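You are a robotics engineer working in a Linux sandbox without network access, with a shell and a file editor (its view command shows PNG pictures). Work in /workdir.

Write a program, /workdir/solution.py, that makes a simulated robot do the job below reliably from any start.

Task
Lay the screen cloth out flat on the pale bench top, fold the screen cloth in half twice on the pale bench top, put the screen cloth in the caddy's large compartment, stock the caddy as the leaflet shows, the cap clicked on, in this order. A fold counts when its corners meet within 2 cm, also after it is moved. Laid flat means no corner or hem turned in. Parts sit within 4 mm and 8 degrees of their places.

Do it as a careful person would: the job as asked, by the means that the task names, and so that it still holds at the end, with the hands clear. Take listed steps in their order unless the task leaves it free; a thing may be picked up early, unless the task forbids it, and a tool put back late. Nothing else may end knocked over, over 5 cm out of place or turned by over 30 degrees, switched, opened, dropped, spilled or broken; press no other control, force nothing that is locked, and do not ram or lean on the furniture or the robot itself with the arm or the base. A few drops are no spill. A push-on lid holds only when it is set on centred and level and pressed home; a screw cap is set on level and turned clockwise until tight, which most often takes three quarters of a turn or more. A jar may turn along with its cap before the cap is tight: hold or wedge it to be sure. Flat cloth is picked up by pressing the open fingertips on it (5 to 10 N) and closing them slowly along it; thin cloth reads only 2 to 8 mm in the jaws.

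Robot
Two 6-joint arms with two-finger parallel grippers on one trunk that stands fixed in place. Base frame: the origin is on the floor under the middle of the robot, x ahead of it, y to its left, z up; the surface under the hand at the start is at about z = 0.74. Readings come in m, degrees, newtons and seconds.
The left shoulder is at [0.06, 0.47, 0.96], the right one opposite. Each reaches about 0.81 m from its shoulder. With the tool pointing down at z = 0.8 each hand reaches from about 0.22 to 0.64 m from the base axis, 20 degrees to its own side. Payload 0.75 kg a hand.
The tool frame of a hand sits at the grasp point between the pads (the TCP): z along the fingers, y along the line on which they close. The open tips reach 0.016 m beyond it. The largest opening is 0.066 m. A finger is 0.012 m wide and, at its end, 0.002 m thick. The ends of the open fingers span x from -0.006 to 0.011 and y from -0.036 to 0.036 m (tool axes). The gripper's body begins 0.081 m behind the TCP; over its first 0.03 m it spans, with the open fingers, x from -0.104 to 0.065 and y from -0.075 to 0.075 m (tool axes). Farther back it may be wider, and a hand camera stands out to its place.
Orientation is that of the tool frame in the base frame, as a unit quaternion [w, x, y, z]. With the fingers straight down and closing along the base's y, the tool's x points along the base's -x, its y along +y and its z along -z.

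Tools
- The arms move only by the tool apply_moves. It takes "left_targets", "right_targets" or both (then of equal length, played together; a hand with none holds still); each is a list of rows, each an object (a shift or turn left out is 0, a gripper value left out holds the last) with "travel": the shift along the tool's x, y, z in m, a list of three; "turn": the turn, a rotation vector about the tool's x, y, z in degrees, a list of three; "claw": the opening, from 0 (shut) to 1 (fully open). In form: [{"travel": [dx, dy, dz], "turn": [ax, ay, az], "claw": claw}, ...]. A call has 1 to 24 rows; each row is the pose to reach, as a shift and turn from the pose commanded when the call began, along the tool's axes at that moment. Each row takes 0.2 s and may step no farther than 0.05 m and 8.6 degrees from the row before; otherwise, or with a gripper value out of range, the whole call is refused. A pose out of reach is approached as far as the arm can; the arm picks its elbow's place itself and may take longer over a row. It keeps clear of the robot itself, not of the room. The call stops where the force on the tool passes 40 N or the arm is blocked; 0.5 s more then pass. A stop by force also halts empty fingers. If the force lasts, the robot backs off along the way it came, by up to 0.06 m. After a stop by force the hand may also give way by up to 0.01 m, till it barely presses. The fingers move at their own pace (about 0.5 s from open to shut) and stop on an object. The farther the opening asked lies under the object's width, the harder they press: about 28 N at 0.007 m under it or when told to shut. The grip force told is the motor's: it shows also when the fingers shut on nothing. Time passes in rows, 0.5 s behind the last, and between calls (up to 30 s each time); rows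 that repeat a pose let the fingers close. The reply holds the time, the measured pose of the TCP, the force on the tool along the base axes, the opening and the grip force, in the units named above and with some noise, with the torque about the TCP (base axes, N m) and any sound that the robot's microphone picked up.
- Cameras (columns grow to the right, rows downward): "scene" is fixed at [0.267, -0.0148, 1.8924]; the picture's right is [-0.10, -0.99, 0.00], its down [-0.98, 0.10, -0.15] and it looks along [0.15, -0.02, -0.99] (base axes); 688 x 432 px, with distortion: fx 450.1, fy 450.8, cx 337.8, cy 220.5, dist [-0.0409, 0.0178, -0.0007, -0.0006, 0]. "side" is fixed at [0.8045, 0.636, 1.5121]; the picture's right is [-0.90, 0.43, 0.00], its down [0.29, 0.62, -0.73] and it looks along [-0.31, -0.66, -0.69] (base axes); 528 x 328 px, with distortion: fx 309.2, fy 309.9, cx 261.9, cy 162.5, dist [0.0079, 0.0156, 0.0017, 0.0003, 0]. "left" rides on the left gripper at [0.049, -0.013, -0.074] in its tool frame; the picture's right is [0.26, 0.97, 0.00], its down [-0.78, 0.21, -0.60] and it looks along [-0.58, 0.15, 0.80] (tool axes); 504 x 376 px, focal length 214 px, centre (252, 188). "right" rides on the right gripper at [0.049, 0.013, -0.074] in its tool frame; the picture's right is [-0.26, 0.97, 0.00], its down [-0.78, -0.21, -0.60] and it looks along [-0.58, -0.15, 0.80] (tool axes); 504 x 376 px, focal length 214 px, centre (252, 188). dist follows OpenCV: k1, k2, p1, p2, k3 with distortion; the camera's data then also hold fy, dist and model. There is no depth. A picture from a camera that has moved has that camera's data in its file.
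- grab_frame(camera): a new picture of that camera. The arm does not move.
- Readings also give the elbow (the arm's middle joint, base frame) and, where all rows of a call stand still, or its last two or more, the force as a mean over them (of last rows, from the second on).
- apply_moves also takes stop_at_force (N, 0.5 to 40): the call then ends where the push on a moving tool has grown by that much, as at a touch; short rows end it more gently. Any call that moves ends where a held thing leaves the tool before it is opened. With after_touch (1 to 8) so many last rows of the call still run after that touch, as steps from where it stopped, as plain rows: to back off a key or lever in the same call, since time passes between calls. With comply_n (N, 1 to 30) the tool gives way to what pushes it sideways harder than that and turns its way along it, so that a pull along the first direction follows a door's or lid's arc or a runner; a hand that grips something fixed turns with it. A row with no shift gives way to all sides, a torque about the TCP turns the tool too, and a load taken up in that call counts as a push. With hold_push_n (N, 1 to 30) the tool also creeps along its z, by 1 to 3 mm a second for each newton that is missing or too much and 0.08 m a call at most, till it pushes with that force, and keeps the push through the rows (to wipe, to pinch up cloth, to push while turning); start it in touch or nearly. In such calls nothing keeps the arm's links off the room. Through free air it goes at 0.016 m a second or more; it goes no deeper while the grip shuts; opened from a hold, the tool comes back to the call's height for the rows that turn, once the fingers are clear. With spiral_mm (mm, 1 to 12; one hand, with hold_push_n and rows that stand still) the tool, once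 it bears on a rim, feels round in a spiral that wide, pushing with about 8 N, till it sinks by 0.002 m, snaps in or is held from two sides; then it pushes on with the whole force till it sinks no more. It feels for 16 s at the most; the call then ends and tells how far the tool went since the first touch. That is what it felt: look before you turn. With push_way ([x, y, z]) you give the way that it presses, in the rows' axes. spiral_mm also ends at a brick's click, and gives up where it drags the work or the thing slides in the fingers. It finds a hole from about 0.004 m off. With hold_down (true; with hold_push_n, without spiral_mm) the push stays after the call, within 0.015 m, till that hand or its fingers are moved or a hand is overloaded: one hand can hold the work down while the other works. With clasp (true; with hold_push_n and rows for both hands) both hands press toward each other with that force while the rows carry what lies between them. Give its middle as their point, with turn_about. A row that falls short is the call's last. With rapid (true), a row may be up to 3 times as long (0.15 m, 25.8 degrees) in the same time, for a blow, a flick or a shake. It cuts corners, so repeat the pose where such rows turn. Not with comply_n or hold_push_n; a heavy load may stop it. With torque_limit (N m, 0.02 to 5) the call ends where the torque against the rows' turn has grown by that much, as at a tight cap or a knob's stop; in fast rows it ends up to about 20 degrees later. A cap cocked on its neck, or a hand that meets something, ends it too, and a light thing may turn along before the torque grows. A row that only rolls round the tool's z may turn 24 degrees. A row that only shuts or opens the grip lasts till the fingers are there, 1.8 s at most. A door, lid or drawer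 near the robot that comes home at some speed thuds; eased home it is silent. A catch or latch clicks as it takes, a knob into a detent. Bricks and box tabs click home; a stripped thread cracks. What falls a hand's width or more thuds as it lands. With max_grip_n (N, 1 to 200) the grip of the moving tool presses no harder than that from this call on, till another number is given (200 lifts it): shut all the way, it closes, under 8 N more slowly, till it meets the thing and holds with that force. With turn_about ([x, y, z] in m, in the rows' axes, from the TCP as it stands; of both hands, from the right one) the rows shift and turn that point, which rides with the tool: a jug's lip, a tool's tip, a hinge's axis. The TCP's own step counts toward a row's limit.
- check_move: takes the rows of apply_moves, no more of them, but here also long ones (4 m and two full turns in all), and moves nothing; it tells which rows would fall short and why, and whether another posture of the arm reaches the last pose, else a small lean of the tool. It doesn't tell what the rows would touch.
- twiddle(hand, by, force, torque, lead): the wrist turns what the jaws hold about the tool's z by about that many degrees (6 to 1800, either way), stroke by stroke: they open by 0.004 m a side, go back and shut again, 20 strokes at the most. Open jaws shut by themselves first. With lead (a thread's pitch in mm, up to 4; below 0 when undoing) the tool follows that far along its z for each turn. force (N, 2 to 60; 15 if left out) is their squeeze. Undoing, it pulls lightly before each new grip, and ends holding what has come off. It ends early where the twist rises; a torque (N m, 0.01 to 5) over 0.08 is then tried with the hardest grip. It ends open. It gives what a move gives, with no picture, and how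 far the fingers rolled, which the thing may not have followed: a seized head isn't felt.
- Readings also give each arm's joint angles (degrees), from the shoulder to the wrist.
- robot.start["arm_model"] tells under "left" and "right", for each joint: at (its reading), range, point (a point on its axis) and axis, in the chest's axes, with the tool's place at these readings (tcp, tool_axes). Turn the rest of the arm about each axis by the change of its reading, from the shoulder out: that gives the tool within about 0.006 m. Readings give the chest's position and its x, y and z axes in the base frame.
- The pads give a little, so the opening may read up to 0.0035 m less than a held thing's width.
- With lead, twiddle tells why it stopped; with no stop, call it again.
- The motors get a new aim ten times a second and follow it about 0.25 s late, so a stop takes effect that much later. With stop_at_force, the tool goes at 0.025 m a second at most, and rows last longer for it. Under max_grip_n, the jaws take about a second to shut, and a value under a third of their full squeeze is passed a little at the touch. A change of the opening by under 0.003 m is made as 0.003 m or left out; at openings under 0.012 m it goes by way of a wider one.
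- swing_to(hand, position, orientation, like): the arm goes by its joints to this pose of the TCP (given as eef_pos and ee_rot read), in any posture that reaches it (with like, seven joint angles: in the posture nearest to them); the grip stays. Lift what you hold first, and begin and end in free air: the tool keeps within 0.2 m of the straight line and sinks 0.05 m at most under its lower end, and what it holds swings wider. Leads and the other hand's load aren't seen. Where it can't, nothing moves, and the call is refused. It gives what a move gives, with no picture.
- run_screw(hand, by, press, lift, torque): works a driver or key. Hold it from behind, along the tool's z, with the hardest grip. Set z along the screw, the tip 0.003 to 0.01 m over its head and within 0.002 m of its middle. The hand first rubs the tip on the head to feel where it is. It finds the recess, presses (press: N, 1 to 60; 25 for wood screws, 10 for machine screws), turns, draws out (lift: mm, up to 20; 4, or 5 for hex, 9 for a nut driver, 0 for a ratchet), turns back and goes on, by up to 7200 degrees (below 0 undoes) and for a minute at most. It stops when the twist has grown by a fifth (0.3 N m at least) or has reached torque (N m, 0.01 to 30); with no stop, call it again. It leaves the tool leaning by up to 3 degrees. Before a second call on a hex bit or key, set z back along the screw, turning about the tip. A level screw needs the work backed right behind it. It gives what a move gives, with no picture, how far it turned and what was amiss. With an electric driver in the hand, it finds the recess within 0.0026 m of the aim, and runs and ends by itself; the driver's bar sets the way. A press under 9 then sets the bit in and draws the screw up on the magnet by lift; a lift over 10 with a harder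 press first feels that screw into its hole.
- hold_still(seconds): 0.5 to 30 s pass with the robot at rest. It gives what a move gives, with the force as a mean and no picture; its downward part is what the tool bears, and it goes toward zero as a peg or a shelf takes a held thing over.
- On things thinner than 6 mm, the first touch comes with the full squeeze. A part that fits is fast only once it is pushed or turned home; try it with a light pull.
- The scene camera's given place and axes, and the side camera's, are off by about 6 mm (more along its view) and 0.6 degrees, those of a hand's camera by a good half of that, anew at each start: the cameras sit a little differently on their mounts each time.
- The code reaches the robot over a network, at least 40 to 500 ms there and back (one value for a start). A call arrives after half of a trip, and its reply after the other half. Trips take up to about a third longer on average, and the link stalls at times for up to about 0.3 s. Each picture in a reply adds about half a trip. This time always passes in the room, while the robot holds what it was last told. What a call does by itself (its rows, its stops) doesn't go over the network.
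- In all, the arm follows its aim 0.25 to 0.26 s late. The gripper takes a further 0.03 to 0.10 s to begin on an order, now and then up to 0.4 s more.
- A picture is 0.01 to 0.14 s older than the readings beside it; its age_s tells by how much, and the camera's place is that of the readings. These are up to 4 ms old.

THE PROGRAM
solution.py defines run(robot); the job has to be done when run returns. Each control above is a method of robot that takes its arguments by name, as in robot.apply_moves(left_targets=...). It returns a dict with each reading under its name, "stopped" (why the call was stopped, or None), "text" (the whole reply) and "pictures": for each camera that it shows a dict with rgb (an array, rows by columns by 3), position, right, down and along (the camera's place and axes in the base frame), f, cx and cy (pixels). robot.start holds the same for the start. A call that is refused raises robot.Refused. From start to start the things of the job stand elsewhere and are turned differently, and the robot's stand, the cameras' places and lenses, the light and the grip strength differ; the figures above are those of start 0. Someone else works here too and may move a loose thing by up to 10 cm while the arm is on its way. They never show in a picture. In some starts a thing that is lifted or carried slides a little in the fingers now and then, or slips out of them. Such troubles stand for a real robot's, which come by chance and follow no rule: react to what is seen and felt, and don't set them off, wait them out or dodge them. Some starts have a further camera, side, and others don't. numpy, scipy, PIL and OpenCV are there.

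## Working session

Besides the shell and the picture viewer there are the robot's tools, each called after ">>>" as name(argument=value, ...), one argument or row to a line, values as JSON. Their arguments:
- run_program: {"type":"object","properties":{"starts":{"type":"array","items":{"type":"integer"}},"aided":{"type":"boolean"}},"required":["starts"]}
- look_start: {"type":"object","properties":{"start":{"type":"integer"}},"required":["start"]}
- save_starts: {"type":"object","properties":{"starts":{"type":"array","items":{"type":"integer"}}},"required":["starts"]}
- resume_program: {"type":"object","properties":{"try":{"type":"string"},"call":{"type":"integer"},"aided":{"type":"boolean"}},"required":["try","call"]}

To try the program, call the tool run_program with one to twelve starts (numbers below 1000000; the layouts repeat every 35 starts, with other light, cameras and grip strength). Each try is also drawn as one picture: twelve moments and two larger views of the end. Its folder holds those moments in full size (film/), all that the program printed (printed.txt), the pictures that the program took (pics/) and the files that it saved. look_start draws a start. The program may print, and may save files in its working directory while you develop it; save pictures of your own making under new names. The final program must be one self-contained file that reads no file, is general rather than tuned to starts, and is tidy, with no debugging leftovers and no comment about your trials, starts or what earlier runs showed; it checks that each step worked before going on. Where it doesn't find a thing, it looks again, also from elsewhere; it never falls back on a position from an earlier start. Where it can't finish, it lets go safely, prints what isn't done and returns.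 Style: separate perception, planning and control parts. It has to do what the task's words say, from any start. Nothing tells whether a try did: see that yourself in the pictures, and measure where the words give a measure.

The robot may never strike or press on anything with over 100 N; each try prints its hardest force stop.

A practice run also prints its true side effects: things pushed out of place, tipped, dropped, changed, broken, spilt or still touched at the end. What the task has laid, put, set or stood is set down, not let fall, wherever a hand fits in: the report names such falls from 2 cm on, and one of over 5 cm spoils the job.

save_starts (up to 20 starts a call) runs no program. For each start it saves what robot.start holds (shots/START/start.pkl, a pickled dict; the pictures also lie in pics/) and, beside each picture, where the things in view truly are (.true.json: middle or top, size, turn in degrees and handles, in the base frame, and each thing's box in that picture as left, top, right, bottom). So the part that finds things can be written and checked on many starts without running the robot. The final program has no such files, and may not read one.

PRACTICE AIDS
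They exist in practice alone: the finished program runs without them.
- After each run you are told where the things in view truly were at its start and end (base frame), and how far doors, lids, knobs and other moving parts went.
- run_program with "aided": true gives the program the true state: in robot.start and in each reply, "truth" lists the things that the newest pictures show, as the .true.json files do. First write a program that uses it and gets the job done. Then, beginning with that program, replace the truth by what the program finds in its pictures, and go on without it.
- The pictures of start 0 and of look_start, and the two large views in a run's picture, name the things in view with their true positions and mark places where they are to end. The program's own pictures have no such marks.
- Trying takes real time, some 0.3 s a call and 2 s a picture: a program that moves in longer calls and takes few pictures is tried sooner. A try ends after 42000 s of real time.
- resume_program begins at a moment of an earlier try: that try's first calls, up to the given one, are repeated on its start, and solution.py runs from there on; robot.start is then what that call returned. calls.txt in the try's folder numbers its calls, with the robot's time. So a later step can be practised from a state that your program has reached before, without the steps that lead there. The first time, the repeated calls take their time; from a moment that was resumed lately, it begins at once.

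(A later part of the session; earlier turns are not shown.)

```bash
cd /workdir; wc -l src/*; cat src/64_fold_jobs.py
```

```text
    29 src/00_head.py
   289 src/10_geometry.py
    85 src/20_percept_base.py
   200 src/21_calibration.py
   232 src/22_cloth_view.py
   345 src/23_things_view.py
   161 src/24_bench.py
    90 src/30_plan_base.py
   211 src/31_plan_hands.py
   216 src/32_plan_parts.py
   282 src/33_plan_cloth.py
   146 src/34_plan_folds.py
   291 src/50_control.py
   187 src/51_cloth_skills.py
   223 src/52_part_skills.py
    35 src/60_setup.py
   171 src/62_part_jobs.py
   231 src/63_cloth_jobs.py
   139 src/64_fold_jobs.py
    42 src/70_run.py
  3605 total


# ======================================================================================
# The job: folding the cloth and putting it in the caddy
# ======================================================================================

FOLD_LEEWAY = 0.0045              # with more than this in its outline, a fold's corners are likely over 2 cm apart
FOLDED_RISE = 0.0145              # how far its top corner may stand above the bench
SURE_GAP = 0.018                  # corners that seem no farther apart than this surely meet


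def fold_once(rig, bench):
    grips, paths, way = needed(plan_first_fold(rig.errors, bench))
    pinch(rig, grips)
    follow(rig, paths)
    slip_out(rig, SIDES)
    bench.fold_faces = direction(way)


def straighten_fold(rig, bench):
    """Pull out the ridge that a pinch has left in the doubled cloth."""
    for _ in range(2):
        if abs(bench.cloth.share - 0.5) < 0.08 and (pull := plan_fold_pull(rig.errors, bench)):
            draw_along(rig, *pull[1:])
            log('DID fp')  #D
            look_at_cloth(rig, bench)
    if not lies_folded(bench.cloth, 1, 0.001):
        raise Mishap("the first fold has been upset")


def raise_ridge(rig, bench, tries=4):
    """Have both hands hold a ridge along the line of the second fold; give their paths from there, and the heading of those."""
    first, grips, paths, way = needed(plan_second_fold(rig.errors, bench))
    try:
        draw_ridge(rig, "left", first, grips["left"], choosy=tries > 1)
        take_ridge(rig, "right", grips["right"], choosy=tries > 1)
        return paths, way
    except Mishap as mishap:
        log('MISHAP', mishap)  #D
        if tries == 1:
            raise
    recover(rig, bench)
    straighten_fold(rig, bench)
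    return raise_ridge(rig, bench, tries - 1)


def fold_again(rig, bench):
    paths, way = raise_ridge(rig, bench)
    film(rig, "both", ["side"])  #D
    follow(rig, paths)
    slip_out(rig, SIDES)
    bench.fold_faces = direction(way)


def draw_by_spine(rig, bench, stations):
    closing, path = needed(plan_spine_draw(rig.errors["right"], bench, stations, rig.arms["right"].misses))
    scoop(rig, "right", closing)
    follow(rig, {"right": path})
    slip_out(rig, ["right"])
    rig.move("right", rig.arms["right"].goal.shifted(UP * (SAFE_Z - rig.arms["right"].goal.tip[2])))
    bench.fold_faces = direction(bench.caddy.yaw - 90)


def even_out(rig, bench):
    draw_by_spine(rig, bench, UP_TO_CADDY)
    look_at_cloth(rig, bench)
    mid_hook(bench)  #D
    bench.top_rise = peek(rig, bench, open_corner(bench)).top_rise if lies_quartered(bench, 0.0005) else np.inf


def look_at_tips(rig, bench):
    """See from above how far apart the corners lie in the caddy."""
    corner, yaw = open_corner(bench), bench.caddy.yaw
    above, below = needed(hand_path(rig.errors["right"], [[*corner, z, yaw, 0] for z in (SAFE_Z, BENCH_Z + 0.07)]))
    return see_spread(look_from(rig, "right", above, below), corner, yaw + 45)


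def put_in_caddy(rig, bench):
    draw_by_spine(rig, bench, INTO_CADDY)
    look_at_cloth(rig, bench)
    mid_hook(bench)  #D
    bench.tip_spread = look_at_tips(rig, bench) if lies_in_caddy(bench, 0.002) else np.inf
    log('SPREAD', mm(bench.tip_spread), 'rise', mm(bench.top_rise))  #D


def lies_quartered(bench, leeway=0.0):
    return lies_folded(bench.cloth, 2, bench.fold_leeway + leeway)


def corners_meet(bench):
    return lies_quartered(bench, 0.002) and lies_clear(bench) and bench.top_rise < FOLDED_RISE + 0.7 * bench.fold_leeway


def lies_in_caddy(bench, leeway):
    return lies_quartered(bench, leeway - bench.fold_leeway / 2) and bench.compartment().beside(bench.cloth.points).max() < 0.004


def corners_meet_in_caddy(bench):
    return np.hypot(bench.tip_spread, max(bench.top_rise, 0.007)) < SURE_GAP + 0.7 * bench.fold_leeway


CLOTH_STEPS = [     # what is to be done, how, and what shows that it is done
    ("lay the cloth out flat", lay_flat, lambda bench: lies_flat(bench.cloth, CURL)),
    ("fold it in half", fold_once, lambda bench: lies_folded(bench.cloth, 1)),
    ("fold it in half again", fold_again, partial(lies_quartered, leeway=0.006)),
    ("make its corners meet", even_out, corners_meet),
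    ("put it in the caddy", put_in_caddy, corners_meet_in_caddy)]


def do_step(rig, bench, index):
    """Do a step on the cloth; give whether it worked. After a mishap it is tried again if the cloth still lies as before."""
    _, step, shows = CLOTH_STEPS[index]
    for _ in range(4):
        try:
            step(rig, bench)
            look_at_cloth(rig, bench)
            log('STEP', CLOTH_STEPS[index][0], shows(bench), mm(bench.cloth.box()), 'lee', lee(bench.cloth))  #D
            return shows(bench)
        except Mishap as mishap:
            log('MISHAP', CLOTH_STEPS[index][0], mishap)  #D
            recover(rig, bench)
            if index and not CLOTH_STEPS[index - 1][2](bench):
                break
    return False


def put_cloth_away(rig, bench, done):
    """Go through the steps on the cloth, noting them in a list. If one fails, the work on the cloth begins anew.
    Only a fold that is surely good is kept at first; after many failures, also one that is likely to be."""
    look_at_cloth(rig, bench)
    for failures in range(30):
        bench.fold_leeway = FOLD_LEEWAY * np.clip((failures - 2) / 11, 0, 1)
        while do_step(rig, bench, len(done)):
            done.append(CLOTH_STEPS[len(done)][0])
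            stage_hook(rig, bench, len(done))  #D
            if len(done) == len(CLOTH_STEPS):
                return
        done.clear()
    raise Trouble("the folds do not come out right")
```

```bash
cd /workdir; cat src/63_cloth_jobs.py src/70_run.py
```

```text
# ======================================================================================
# The job: the cloth
# ======================================================================================

FLAT_RISE = 0.009                 # how far a corner may stand above the bench
PATIENCE = 16000                  # seconds after which the cloth is not spread out again


def hang_up(rig, bench, grips):
    """Lift the cloth by two pinches and pull it taut. Give the bar's key, the hands' twists and the ways to lay it down:
    it has to trail on the side of the hands on which it lay, or else the hem between them would be turned in."""
    paths, key = raising_bar(rig.errors, bench, grips)
    start, twists = bar_between(grips)
    beyond = (bench.cloth.middle - start[:2]) @ direction(start[3] + 90)
    pinch(rig, grips)
    follow(rig, paths)
    key = stretch(rig, key, twists)
    clog('hang')  #D
    return key, twists, TOWARDS if key[4] < 0.33 and beyond > 0 else AWAY


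def needed(plan):
    if plan is None:
        raise Mishap("the hands have no way to do that with the cloth")
    return plan


def stretch_and_lay(rig, bench, grips):
    """Hang the cloth up by two tips and lay it down; give the places where it was let go."""
    key, twists, ways = hang_up(rig, bench, grips)
    hang = 0.26 if abs(key[4] - HEM_GAP) < 0.03 else 0.21 if key[4] > 0.33 else 0.29
    follow(rig, needed(plan_bar_lay(rig.errors, bench, key, twists, Trail(paying_out(hang), sheet_shape(key[4], hang), ways)))[0])
    log('DID shallow', 'towards' if ways is TOWARDS else 'away', 'gap %.0f' % (1000 * key[4]))  #D
    return release(rig, SIDES)


def lay_smoothly(rig, bench, grips, last_held, turn_over):
    """Hang the cloth up by two pinches well inside a hem, and lay it down so that the flap beyond them falls outwards;
    or lay it down the other way, on its face."""
    hidden = np.clip(CLOTH_SIDE * (1 - bench.cloth.share), 0, 0.05)
    held_before = (cdist([grip.place for grip in grips.values()], last_held) < 0.09).any(1).all()
    flap, hang = DEEP_INSET - DEEP_OPENING / 2 + (0.6 if held_before else 0.15) * hidden, CLOTH_SIDE - DEEP_INSET - DEEP_OPENING / 2
    key, twists, ways = hang_up(rig, bench, grips)
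    if turn_over:
        trail = Trail(paying_out(hang), sheet_shape(key[4], hang), AWAY if ways is TOWARDS else TOWARDS)
    else:
        steps = np.subtract(paying_out(hang, flap + 0.017) + [(0, flap + 0.008)], [0.7 * flap, 0])
        trail = Trail([*steps, (0, 0.008)], sheet_shape(key[4], hang + 0.01, flap + 0.05), ways)
    follow(rig, needed(plan_bar_lay(rig.errors, bench, key, twists, trail))[0])
    log('DID', 'Flip' if turn_over else 'deep', 'towards' if ways is TOWARDS else 'away', 'gap %.0f flap %.0f' % (1000 * key[4], 1000 * flap))  #D
    return release(rig, SIDES)


def hang_and_lay(rig, grips, paths):
    pinch(rig, grips)
    follow(rig, paths)
    log('DID strip')  #D
    return release(rig, list(grips))


def pull_out_pleats(rig, bench):
    """Pull the cloth taut along its slack lines. A line that does not give ends in a hem that is turned in."""
    in_vain = []
    for _ in range(6):
        before = bench.cloth
        if before.share < 0.55 or not (pull := plan_pull(rig.errors, bench, in_vain)):
            return
        draw_along(rig, *pull[1:])
        log('DID pull', mm(pull[0]))  #D
        look_at_cloth(rig, bench)
        along = unit(pull[0][1] - pull[0][0])
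        if bench.cloth.spread(along) < before.spread(along) + 0.0006:
            in_vain.append(pull[0])


def look_from(rig, side, above, below):
    """A picture from a hand that comes down for it, and goes up again."""
    rig.fetch(side, above, FULL_OPENING)
    rig.move(side, below)
    view = rig.look(side)
    LOOKED[0] = view  #D
    rig.move(side, above)
    return view


def peek(rig, bench, corner):
    """See how a corner lies, from close by."""
    if not (plan := plan_peek(rig.errors, bench, corner)):
        log('NO PEEK')  #D
        return Curl()
    side, yaw, above, below = plan
    view = look_from(rig, side, above, below)
    rise_hook(rig, bench, view, corner, yaw, see_curl((bench.scene, view), corner, yaw))  #D
    return see_curl((bench.scene, view), corner, yaw)


def stroke_corner(rig, bench, corner, strokes, gently=False):
    if plan := plan_stroke(rig.errors, bench, corner, STROKE_INSETS[strokes], 0.019 if gently else 0.012):
        stroke(rig, *plan)
        log('DID k', mm(corner), plan[0], round(plan[1].yaw), plan[1].tilt, strokes, gently)  #D
        look_at_cloth(rig, bench)
    return bool(plan)


def stroke_corners(rig, bench):
    """Stroke the corners that stand up or lie turned over. One that is tucked under would only be made worse.
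    The far left one matters most: it comes to lie on top."""
    for way in bench.cloth.full_corners() - bench.cloth.middle:
        most = FLAT_RISE - 0.002 * (way > 0).all()
        for strokes in range(len(STROKE_INSETS)):
            corner, lack = bench.cloth.corner_towards(way)
            if bench.cloth.share < 0.93 or lack > 0.03:
                break
            curl = peek(rig, bench, corner)
            stands = curl.rise > most + 0.0015 * strokes and (curl.shaded or curl.pointed and lack < 0.0085)
            turned = curl.shaded and lack > 0.004 + 0.0015 * strokes
            if not (stands or turned) or not stroke_corner(rig, bench, corner, strokes, max(curl.rise, lack) < 0.014 and not strokes):
                break


def smooth(rig, bench):
    """Mend what can be mended without lifting the cloth."""
    pull_out_pleats(rig, bench)
    slide_clear(rig, bench)
    stroke_corners(rig, bench)


def slide_clear(rig, bench):
    """Draw a cloth that is all but flat off the bench's edge and off the things beside it."""
    for _ in range(2):
        if bench.cloth.share > 0.9 and not lies_clear(bench, 0.002) and (slide := plan_slide(rig.errors, bench)):
            draw_along(rig, *slide[1:])
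            log('DID slide')  #D
            look_at_cloth(rig, bench)


def lies_clear(bench, margin=-0.002):
    return room_at(bench, bench.cloth.points).min() > margin


def look_at_cloth(rig, bench):
    """See how the cloth lies. If it is not on the bench it may cling to a hand: open each over the bench and look again."""
    clear_room(rig, bench)
    for side in SIDES:
        if bench.cloth is None:
            rig.fetch(side, over_work_area(rig.arms[side].errors, bench, SAFE_Z + 0.15), rig.arms[side].opening)
            rig.move(side, over_work_area(rig.arms[side].errors, bench, BENCH_Z + 0.07))
            rig.grip({side: FULL_OPENING})
            clear_room(rig, bench)
    if bench.cloth is None:
        raise Trouble("the cloth cannot be found")
    csnap(bench.scene, bench, 'f%d' % next(SNAPS))  #D


def recover(rig, bench):
    put_down_anyhow(rig, bench)
    look_at_cloth(rig, bench)


@dataclass
class Progress:
    """How the spreading has gone of late."""
    last_held: np.ndarray       # places on the cloth that are not to be taken next
    mishaps: int = 0            # in a row; after four of them one hand tries it alone for a while
    stalls: int = 0             # lays in a row after which the cloth was still doubled
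    near_misses: int = 0        # lays in a row after which it was all but flat
    leeway: float = 0.0         # for its corners; it grows when they alone keep falling short

    def note_lay(self, held, cloth):
        self.last_held, self.mishaps = held, 0
        self.stalls = self.stalls + 1 if cloth.share < 0.55 else 0
        self.near_misses = self.near_misses % 2 + (cloth.share > 0.92 and not lies_flat(cloth, self.leeway))
        if lies_flat(cloth, TUCK) and not lies_flat(cloth, self.leeway):
            self.near_misses, self.leeway = 2, min(self.leeway + CURL / 4, CURL)

    def note_mishap(self, arms):
        self.mishaps = self.mishaps % 6 + 1
        if self.mishaps > 1:
            self.last_held = np.vstack([self.last_held, *(arm.pose.tip[:2] for arm in [arm for arm in arms if arm.misses] or arms)])


def closed_corners(bench):
    """The corners of a folded cloth's outline that are not corners of the cloth itself."""
    if bench.fold_faces is None:
        return np.zeros((0, 2))
    corners, quartered = bench.cloth.points[bench.cloth.corners()], bench.cloth.share < 0.33
    openness = corners @ direction(heading(bench.fold_faces) + (135 if quartered else 180))
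    return corners[np.argsort(openness)[:3 if quartered else 2]]


def spread_once(rig, bench, progress):
    """Lift the cloth and lay it down again, in the best way that it offers; give the places where it was let go.
    If it is all but flat and stays so, a corner is tucked under: then it is turned over, so that the corner can be stroked out."""
    held, tries, turn_over = progress.last_held, progress.mishaps, progress.near_misses == 2
    if tries < 4 and bench.cloth.share > 0.55 and (grips := plan_deep_hold(rig.errors, bench, held, tries)):
        held = lay_smoothly(rig, bench, grips, held, turn_over)
        look_at_cloth(rig, bench)
        if not turn_over:
            smooth(rig, bench)
        return held
    if tries < 4 and (grips := plan_two_hands(rig.errors, bench, held, 0.007 * (max(progress.stalls - 2, 0) % 4) + 0.005 * tries)):
        held = stretch_and_lay(rig, bench, grips)
    elif plan := plan_one_hand(rig.errors, bench, held, tries):
        held = hang_and_lay(rig, *plan)
    elif bench.berth < 0.15:
        bench.berth += 0.06
    else:
        raise Trouble("no hand can get at the cloth")
    look_at_cloth(rig, bench)
    if lies_flat(bench.cloth, TUCK) or bench.cloth.share > 0.88 and bench.cloth.depth(bench.cloth.frame()).min() > -0.011:
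        smooth(rig, bench)
    return held


def lay_flat(rig, bench):
    """Work on the cloth till it lies flat where the hands can fold it."""
    progress = Progress(closed_corners(bench))
    if bench.cloth.share > 0.8:
        smooth(rig, bench)
    while rig.reply["t"] < PATIENCE:
        try:
            if lies_flat(bench.cloth, progress.leeway) and lies_clear(bench) and plan_first_fold(rig.errors, bench):
                return
            progress.note_lay(spread_once(rig, bench, progress), bench.cloth)
        except Mishap as mishap:
            log('MISHAP', mishap)  #D
            progress.note_mishap(rig.arms.values())
            recover(rig, bench)
    raise Trouble("the work on the cloth takes too long")


# ======================================================================================
# The job: from start to end
# ======================================================================================

def still_to_do(bench, done):
    """What is not done, in words."""
    return ([name for name, _, _ in CLOTH_STEPS if name not in done]
            + [f"put the {part.name} in its place" for part in STOCKING_ORDER if not bench or part not in bench.seated])


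def wind_down(rig, bench):
    """Set down whatever is still held and take the hands away."""
    try:
        if bench:
            put_down_anyhow(rig, bench)
        rig.stow(*SIDES)
    except Trouble as trouble:
        print(f"The hands could not be taken away: {trouble}.")


def run(robot):
    rig, bench, done = Rig(robot), None, []
    rig = begin(robot)  #D
    try:
        bench = find_bench(rig, get_ready(rig))
        checkpoint(rig, 'ready')  #D
        for part in PARTS:
            search(rig, bench, part)
        put_cloth_away(rig, bench, done)
        stock_caddy(rig, bench)
        look_at_cloth(rig, bench)
        if not lies_in_caddy(bench, leeway=0.006):
            done.pop()
    except Trouble as trouble:
        log('TROUBLE', traceback.format_exc())  #D
        print(f"Stopped: {trouble}.")
        wind_down(rig, bench)
    left = still_to_do(bench, done)
    log('END', left, 'real %.0f' % (time.time() - T0))  #D
    print(f"Not done: {'; '.join(left)}." if left else "The job is done.")
```

```bash
cd /workdir; cat src/34_plan_folds.py src/51_cloth_skills.py
```

```text
# ======================================================================================
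# Planning: folding the cloth and taking it to the caddy
#
# For each fold both hands lift the cloth by the ends of the line on which it is to
# fold, so that the halves hang side by side, and lay it down trailing.
# ======================================================================================

FOLD_HANG, SPINE_HANG = 0.129, 0.126          # how far the cloth hangs below the fingertips in the first and the second fold
FOLD_OFFSET = 0.0015                          # of the grips from the middle: the half that comes to lie below falls short
RIDGE_LIFT = 0.015                            # how high the doubled cloth is drawn, so that it rises in a ridge,
RIDGE_DRAWS = (0.035, 0.026)                  # and how far
RIDGE_SKEW = 2.5                              # degrees by which it is drawn aslant: the ridge tends to stray to the right
RIDGE_SPAN = 0.115                            # between the hands on that ridge
DOUBLED_SHAPE = [(0.045, 0.12), (0.02, 0.147), (-0.135, 0.147), (-0.135, -0.147), (0.02, -0.147), (0.045, -0.12)]      # with room to draw it
SCOOP_WIDTHS = np.linspace(0.05, 0, 11)
# Stations of the hand that draws the folded cloth: how far to the left of the compartment's middle, how high, how far rolled
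UP_TO_CADDY = [(0.23, 0.045, 45), (0.2, 0.013, 45)]
INTO_CADDY = [(0.11, 0.06, 45), (-0.03, 0.055, 45), (-0.058, 0.02, 32)]


def ways_about(best, ways):
    return {way: ((way - best) / 18) ** 2 for way in ways}


def drawing_out(hang):
    """Ways back from the end, and heights, along which a doubled cloth is drawn over the bench, taut, before it is lowered."""
    return [(hang + 0.095, hang + 0.012), (hang + 0.03, hang - 0.018), (0.088, hang - 0.034), (0.042, 0.058), (0.0, 0.012)]


def slipped_out(pose):
    return pose.shifted(-0.05 * pose.axes[:, 2])


def tipping_over(path, way, angle):
    """The path with the hand tipping over towards the heading way as it sinks, so that the fold in its fingers lies down."""
    shares = [np.clip((BENCH_Z + 0.1 - pose.tip[2]) / 0.08, 0, 1) for pose in path]
    turn = np.radians(angle) * np.r_[direction(way + 90), 0]
    return [Pose.with_tip(pose.tip, turn_matrix(share * turn) @ pose.axes) for pose, share in zip(path, shares)]


def tipped_far(errors, paths, way, solids):
    """The paths with each hand tipping over as far as it can."""
    for side in SIDES[::-1]:
        for angle in range(45, 0, -5):
            option = {**paths, side: tipping_over(paths[side], way, angle)}
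            whole = {hand: [*path, path[-1], slipped_out(path[-1])] for hand, path in option.items()}
            if all(reach_left(errors[side], pose) > 1 for pose in whole[side]) and paths_clear(whole, solids):
                paths = option
                log('tipped', side, angle)  #D
                break
    return paths


def plan_hang_and_lay(errors, bench, grips, lifted, trail, tilts=(0, 0)):
    """Paths that raise the cloth by two pinches, lifted so high already, and lay it down on a trail; and their heading."""
    key, twists = bar_between(grips, lifted)
    top = np.r_[key[:2], BENCH_Z + trail.steps[0][1] + 0.033, key[3:]]
    rising = bar_paths(errors, [key, top], twists, tilts)
    if paths_clear(rising, bench.solids()) and (lay := plan_bar_lay(errors, bench, top, twists, trail, tilts)):
        laying = tipped_far(errors, *lay, bench.solids())
        return {side: rising[side] + laying[side] for side in SIDES}, lay[1]
    return None


def second_fold_strain(bench, ends, way):
    """What it costs the hands to get at the line of the second fold, if the first is laid down at these places."""
    left, right = (lean_to_reach(side, at_height(ends - back * direction(way), BENCH_Z)) for side, back in zip(SIDES, (0, 0.085)))
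    room = np.min([solid.beside(ends + 0.09 * direction(way)) for solid in TRUNK + bench.standing()], axis=0)
    return sum(np.maximum(excess, 0) ** 2 for excess in ((left - 8) / 6, (right + 5) / 5, (0.11 - room) / 0.01))


def plan_first_fold(errors, bench):
    """Pinches at the two ends of a middle line of the flat cloth, paths that lay it down doubled, and their heading.
    It is laid aslant, so that both hands can get at the line of the second fold."""
    frame, options = bench.cloth.frame(), []
    middles = (frame + np.roll(frame, 1, 0)) / 2
    for ends in middles[[[0, 2], [2, 0], [1, 3], [3, 1]]]:
        along = unit(ends[1] - ends[0])
        line = ends + FOLD_OFFSET * direction(heading(along) + 90)
        spots = [Spot(end + 0.014 * way, heading(along), 0, 0.04) for end, way in zip(line, (along, -along))]
        options += itertools.islice(pinch_pairs(errors, spots, bench.solids()), 4)
    trail = Trail(drawing_out(FOLD_HANG), DOUBLED_SHAPE, ways_about(145, range(130, 171, 8)), partial(second_fold_strain, bench))
    for grips in sorted(options, key=lambda grips: sum(grip.cost for grip in grips.values())):
        if lay := plan_hang_and_lay(errors, bench, grips, 0.035, trail):
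            return grips, *lay
    return None


def beside_ridge(errors, grip):
    """From where the right hand comes to the ridge, past the left one."""
    return replace(grip, place=grip.place + 0.12 * direction(grip.yaw - 90)).hovering(errors)


def spine_grips(errors, bench, fold, inward):
    """The ways to take the line of the second fold, best first: the left hand's pinch by the first fold,
    and both hands' grips on the ridge that it has drawn. The hands lean apart to make room."""
    yaw, solids = heading(inward) + RIDGE_SKEW, bench.solids()
    for draw, (roll, opening), tilt in itertools.product(RIDGE_DRAWS, ((0, 0.064), (-10, 0.05)), (30, 35, 25, 40, 45)):
        first = Pinch(fold + 0.015 * inward + FOLD_OFFSET * direction(yaw + 90), yaw, tilt, 0.046, roll=-2)
        drawn = first.place - draw * direction(yaw)
        grips = {"left": replace(first, place=drawn, roll=0), "right": Pinch(drawn + RIDGE_SPAN * direction(yaw), yaw, tilt - 37, opening, roll=roll)}
        if (first.possible(errors["left"], solids) and all(grip.possible(errors[side], solids) for side, grip in grips.items())
                and transit({"left": grips["left"].above(RIDGE_LIFT), "right": stowed("right")},
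                            {"right": beside_ridge(errors["right"], grips["right"])}, 0.25)):
            yield first, grips


def plan_second_fold(errors, bench):
    """The left hand's pinch, both hands' grips on the ridge, paths that lay the cloth down with its spine
    towards the caddy, and their heading."""
    near = bench.corner[0] + 0.18, max(bench.caddy.middle[1] + 0.29, -0.08)
    trail = Trail(drawing_out(SPINE_HANG), sheet_shape(0.125, 0.135), ways_about(-100, range(-131, -90, 8)),
                  lambda ends, _: (length(ends - near) / 0.08) ** 2)
    for first, grips in spine_grips(errors, bench, *bench.cloth.side_facing(bench.fold_faces)):
        if lay := plan_hang_and_lay(errors, bench, grips, RIDGE_LIFT, trail, [grip.tilt for grip in grips.values()]):
            log('F2 plan', mm(first.place), round(first.yaw), [g.tilt for g in grips.values()], [mm(p[-1].tip[:2]) for p in lay[0].values()], lay[1])  #D
            return first, grips, *lay
    return None


def slanted(place, height, way, roll):
    """The key for a hand that draws the cloth towards the heading way, rolled so that its fingers point back along it."""
    return [*place, BENCH_Z + height, way + 90, 0, -roll]


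def plan_spine_draw(errors, bench, stations, tries):
    """The poses in which the closing fingers take the middle of the spine, the lower one sliding under it, and a path
    that draws the cloth through the stations. It never hangs free, and the drag evens out its layers."""
    middle, inward = bench.cloth.side_facing(bench.fold_faces)
    spine, way, box = middle - bench.cloth.depth(middle)[0] * inward, heading(-inward), bench.compartment()
    for roll in (45, 40, 35, 30, 25):
        closing = [slanted(spine + (0.024 + 0.005 * min(tries, 2) - out) * inward, max(0.003 + up, 0.007), way, roll)
                   for out, up in np.outer(SCOOP_WIDTHS / 2, direction(roll))]
        keys = [slanted(box.place((0, across)), height, box.yaw - 90, min(roll, most)) for across, height, most in stations]
        paths = [hand_path(errors, rows) for rows in (closing, filled_in([closing[-1], slanted(spine, 0.05, way, roll), *keys]))]
        if all(paths_clear({errors.side: path}, bench.solids(), 0.002) for path in paths):
            log('carry plan', mm(spine), round(way), roll)  #D
            return paths
    return None


def open_corner(bench):
    """Where the four corners of the twice folded cloth meet."""
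    return bench.cloth.corner_towards(direction(heading(bench.fold_faces) + 135))[0]


# ======================================================================================
# Control: pinching, stretching and laying the cloth
# ======================================================================================

CLOTH_HELD = 0.0009               # shut fingers read less than this when they are empty
FOUR_LAYERS = 0.0024              # and more than this with the twice folded cloth between them
WHOLE_RIDGE = 0.00355             # a ridge in the doubled cloth that reads less lacks its lower layer
BUNCHED = 0.0062                  # more than this, and the layers do not lie side by side
FIRM_PRESS = 14.5                 # N
LET_GO = 0.032                    # at a smaller opening the cloth clings to the fingers


def follow(rig, paths, **options):
    """Follow paths with hands that hold the cloth."""
    stopped = rig.play(paths, **options)["stopped"]
    if stopped or any(rig.arms[side].width < CLOTH_HELD for side in paths):
        raise Mishap(f"the cloth is not in the fingers, or the hand was stopped: {stopped}")


def close_slowly(rig, grips, undo=False):
    """Shut the fingers, or open them again, over rows that all but stand still, so that they move at the rows' pace."""
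    rows = max(8, round(max(grip.opening for grip in grips.values()) / 0.0055))
    if rig.play({side: [rig.arms[side].goal.shifted(UP * 0.0002 * (row % 2)) for row in range(rows + 3)] for side in grips},
                {side: np.linspace(grip.opening, 0, rows + 1)[::-1 if undo else 1][1:] for side, grip in grips.items()})["stopped"]:
        raise Mishap("the fingers were stopped")


def check_hold(rig, sides, least=CLOTH_HELD):
    log('hold', [rig.arms[side].width for side in sides])  #D
    if any(rig.arms[side].width < least for side in sides):
        raise Mishap("the fingers have not caught the cloth")


def bear_down(rig, sides, depth, steady=False):
    """Press on the bench by aiming about so far below where it holds the fingertips up; less far where the arm is stiffer.
    They then tend to slide away from the shoulder; to keep them steady, the aim also comes nearer."""
    reach = {side: (rig.arms[side].goal.tip - SHOULDER[side]) * [1, 1, 0] for side in sides}
    give = {side: np.clip((length(way) / 0.58) ** 2, 0.55, 1.15) for side, way in reach.items()}
    down = {side: -UP - steady * np.clip((length(way) - 0.3) / 0.38, 0, 0.8) * unit(way) for side, way in reach.items()}
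    for again in range(3):
        lacks = {side: depth * give[side] - rig.arms[side].held_up for side in sides if not again or rig.arms[side].force[2] < FIRM_PRESS}
        if max(lacks.values(), default=0) < 0.002:
            return
        if rig.play({side: [rig.arms[side].goal.shifted(down[side] * lack * share) for share in (0.4, 0.8, 1, 1)] for side, lack in lacks.items()})["stopped"]:
            break
        log('bear', {s: (mm(a.pose.tip - a.goal.tip), mm(a.pose.tip[2] - BENCH_Z), a.force.round().tolist()) for s, a in rig.arms.items() if s in sides})  #D
    raise Mishap("the fingers do not bear on the bench as they should")


def lift_off(rig, sides, height=0.035):
    rig.glide({side: rig.arms[side].goal.shifted(UP * (height + rig.arms[side].held_up)) for side in sides}, 0.1)


def come_down(rig, grips, heights=(0.012, 0.007, 0.003, 0.001)):
    """Bring the hands over the places of some pinches, and down till they all but touch."""
    rig.stow(*(side for side in SIDES if side not in grips))
    rig.travel({side: grip.hovering(rig.arms[side].errors) for side, grip in grips.items()}, openings={side: grip.opening for side, grip in grips.items()})
    stopped = rig.glide({side: grip.above(0.018) for side, grip in grips.items()}, 0.2, max_grip_n=200)["stopped"]
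    if stopped or any(length(rig.arms[side].pose.tip - rig.arms[side].goal.tip) > 0.012 for side in grips):
        raise Mishap("a hand met something on its way to the cloth")
    rig.play({side: [grip.above(height) for height in heights] for side, grip in grips.items()})


def pinch(rig, grips, lift=0.035, least=CLOTH_HELD, most=FULL_OPENING, steady=False):
    """Press the open fingertips on the cloth, close them slowly, and lift a little, if they have caught the right amount;
    give their widths before lifting. A hand that has missed the cloth before may have touched it with one finger only:
    it is rolled a little, each way in turn."""
    come_down(rig, {side: replace(grip, roll=grip.roll + (0, 2.5, -2.5)[rig.arms[side].misses % 3]) for side, grip in grips.items()})
    bear_down(rig, grips, 0.009 + 0.004 * any(rig.arms[side].misses for side in grips), steady)
    close_slowly(rig, grips)
    log('pinched', {side: (mm(grip.place), round(grip.yaw), grip.tilt, rig.arms[side].width, mm(rig.arms[side].pose.tip - grip.above(0).tip), round(float(rig.arms[side].force[2])), rig.arms[side].misses) for side, grip in grips.items()})  #D
    arms = [rig.arms[side] for side in grips]
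    for arm in arms:
        arm.misses = 0 if least <= arm.width <= most else arm.misses + 1
    if any(arm.misses for arm in arms):
        close_slowly(rig, grips, undo=True)
        lift_off(rig, grips)
        raise Mishap("the fingers have not caught the cloth")
    caught = {arm.side: arm.width for arm in arms}
    lift_off(rig, grips, lift)
    check_hold(rig, grips)
    return caught


def draw_ridge(rig, side, first, drawn, choosy):
    """Pinch both layers of the doubled cloth by its fold and draw them, so that a ridge rises behind the fingers."""
    least, most = (FOUR_LAYERS + 0.0003, BUNCHED) if choosy else (CLOTH_HELD, FULL_OPENING)
    caught = pinch(rig, {side: first}, RIDGE_LIFT, least, most, steady=True)[side]
    if choosy and rig.arms[side].width < np.clip(caught - 0.00075, least, least + 0.00045):
        rig.move(side, first.above(0.003), speed=0.06)
        release(rig, [side])
        raise Mishap("a layer has slipped out of the fingers")
    rig.move(side, drawn.above(RIDGE_LIFT), speed=0.06)


def take_ridge(rig, side, grip, choosy):
    """Close the fingers on the ridge that the other hand has drawn, just above the cloth that lies flat."""
    rig.travel({side: beside_ridge(rig.errors[side], grip)}, openings={side: grip.opening})
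    rig.move(side, grip.above(0.06))
    film(rig, "ridge", [side])  #D
    rig.move(side, grip.above(0.01), speed=0.08)
    close_slowly(rig, {side: grip})
    if choosy and rig.arms[side].width < WHOLE_RIDGE:
        log('REGRIP', rig.arms[side].width)  #D
        release(rig, SIDES)
        raise Mishap("the fingers have not got both layers of the ridge")
    check_hold(rig, SIDES)


def scoop(rig, side, poses):
    """Take the folded cloth by its spine with a slanted hand, going through these poses as the fingers close."""
    rig.fetch(side, poses[0].shifted(UP * 0.14), SCOOP_WIDTHS[0])
    rig.move(side, poses[0].shifted(UP * 0.017))
    rig.play({side: [poses[0].shifted(UP * height) for height in (0.009, 0.004, 0.001, 0)] + poses + poses[-1:] * 2},
             {side: np.r_[[SCOOP_WIDTHS[0]] * 4, SCOOP_WIDTHS]})
    arm = rig.arms[side]
    arm.misses = arm.misses + 1 if arm.width < FOUR_LAYERS else 0
    film(rig, "scoop", [side, "side"])  #D
    check_hold(rig, [side], FOUR_LAYERS)


def stretch(rig, key, twists):
    """Draw the hands apart till the cloth between them is taut; give the bar's key then."""
    gap = lambda: length(rig.arms["left"].pose.tip - rig.arms["right"].pose.tip)
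    while key[4] < 0.42:
        wider = key + [0, 0, 0, 0, 0.014]
        paths = bar_paths(rig.errors, [key, wider], twists)
        if paths is None:
            break
        follow(rig, paths)
        key = wider
        if key[4] - gap() > 0.006:
            break
    log('taut', mm(gap()), mm(key[4]), [rig.arms[side].width for side in SIDES])  #D
    return np.r_[key[:4], gap() - 0.002]


def draw_along(rig, presses, shifts):
    """Press on the cloth at two places and shift them: apart, to take out the pleats between, or both the same way."""
    come_down(rig, presses)
    bear_down(rig, presses, 0.007)
    goals = {side: rig.arms[side].goal for side in shifts}
    rig.play({side: straight(goal, goal.shifted(np.r_[shifts[side], 0]), count=12) for side, goal in goals.items()})
    log('swept', {s: (a.width, mm(a.goal.tip[:2]), mm(a.pose.tip - a.goal.tip), a.force.round().tolist()) for s, a in rig.arms.items()})  #D
    lift_off(rig, shifts)


def stroke(rig, side, start, poses, openings):
    come_down(rig, {side: start})
    bear_down(rig, [side], 0.007, steady=True)
    sunk = rig.arms[side].goal.tip - start.above(0).tip
    rig.play({side: [pose.shifted(sunk) for pose in poses]}, {side: openings})
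    film(rig, 'stroke', [side])  #D
    lift_off(rig, [side])


def release(rig, sides):
    """Let go of the cloth and lift the hands clear of it; give the places where they were."""
    places = np.array([rig.arms[side].pose.tip[:2] for side in sides])
    if any(rig.arms[side].opening < LET_GO for side in sides):
        rig.grip({side: LET_GO for side in sides}, rows=2)
    rig.glide({side: rig.arms[side].goal.shifted(UP * 0.05) for side in sides}, speed=0.12)
    return places


def slip_out(rig, sides):
    """Let go with slanted hands: draw the lower fingers out from under the cloth before lifting them."""
    rig.grip({side: LET_GO for side in sides}, rows=2)
    rig.glide({side: slipped_out(rig.arms[side].goal) for side in sides}, speed=0.12)


def put_down_anyhow(rig, bench):
    """After a mishap, lower whatever of the cloth is still held on to the bench and let go."""
    for side in SIDES:
        if not rig.arms[side].in_step:
            rig.resume(side)
    held = [side for side in SIDES if rig.arms[side].opening < 0.01 and rig.arms[side].width > CLOTH_HELD]
    if len(held) == 1 and rig.arms[held[0]].pose.tip[2] > SAFE_Z:
        arm = rig.arms[held[0]]
        rig.stow(*(side for side in SIDES if side not in held))
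        rig.travel({arm.side: over_work_area(arm.errors, bench, arm.pose.tip[2])})
        rig.move(arm.side, over_work_area(arm.errors, bench, BENCH_Z + 0.05))
    elif held:
        rig.glide({side: rig.arms[side].goal.shifted(UP * min(BENCH_Z + 0.05 - rig.arms[side].goal.tip[2], 0)) for side in held})
    rig.grip({side: 0.05 for side in SIDES}, rows=2)
```

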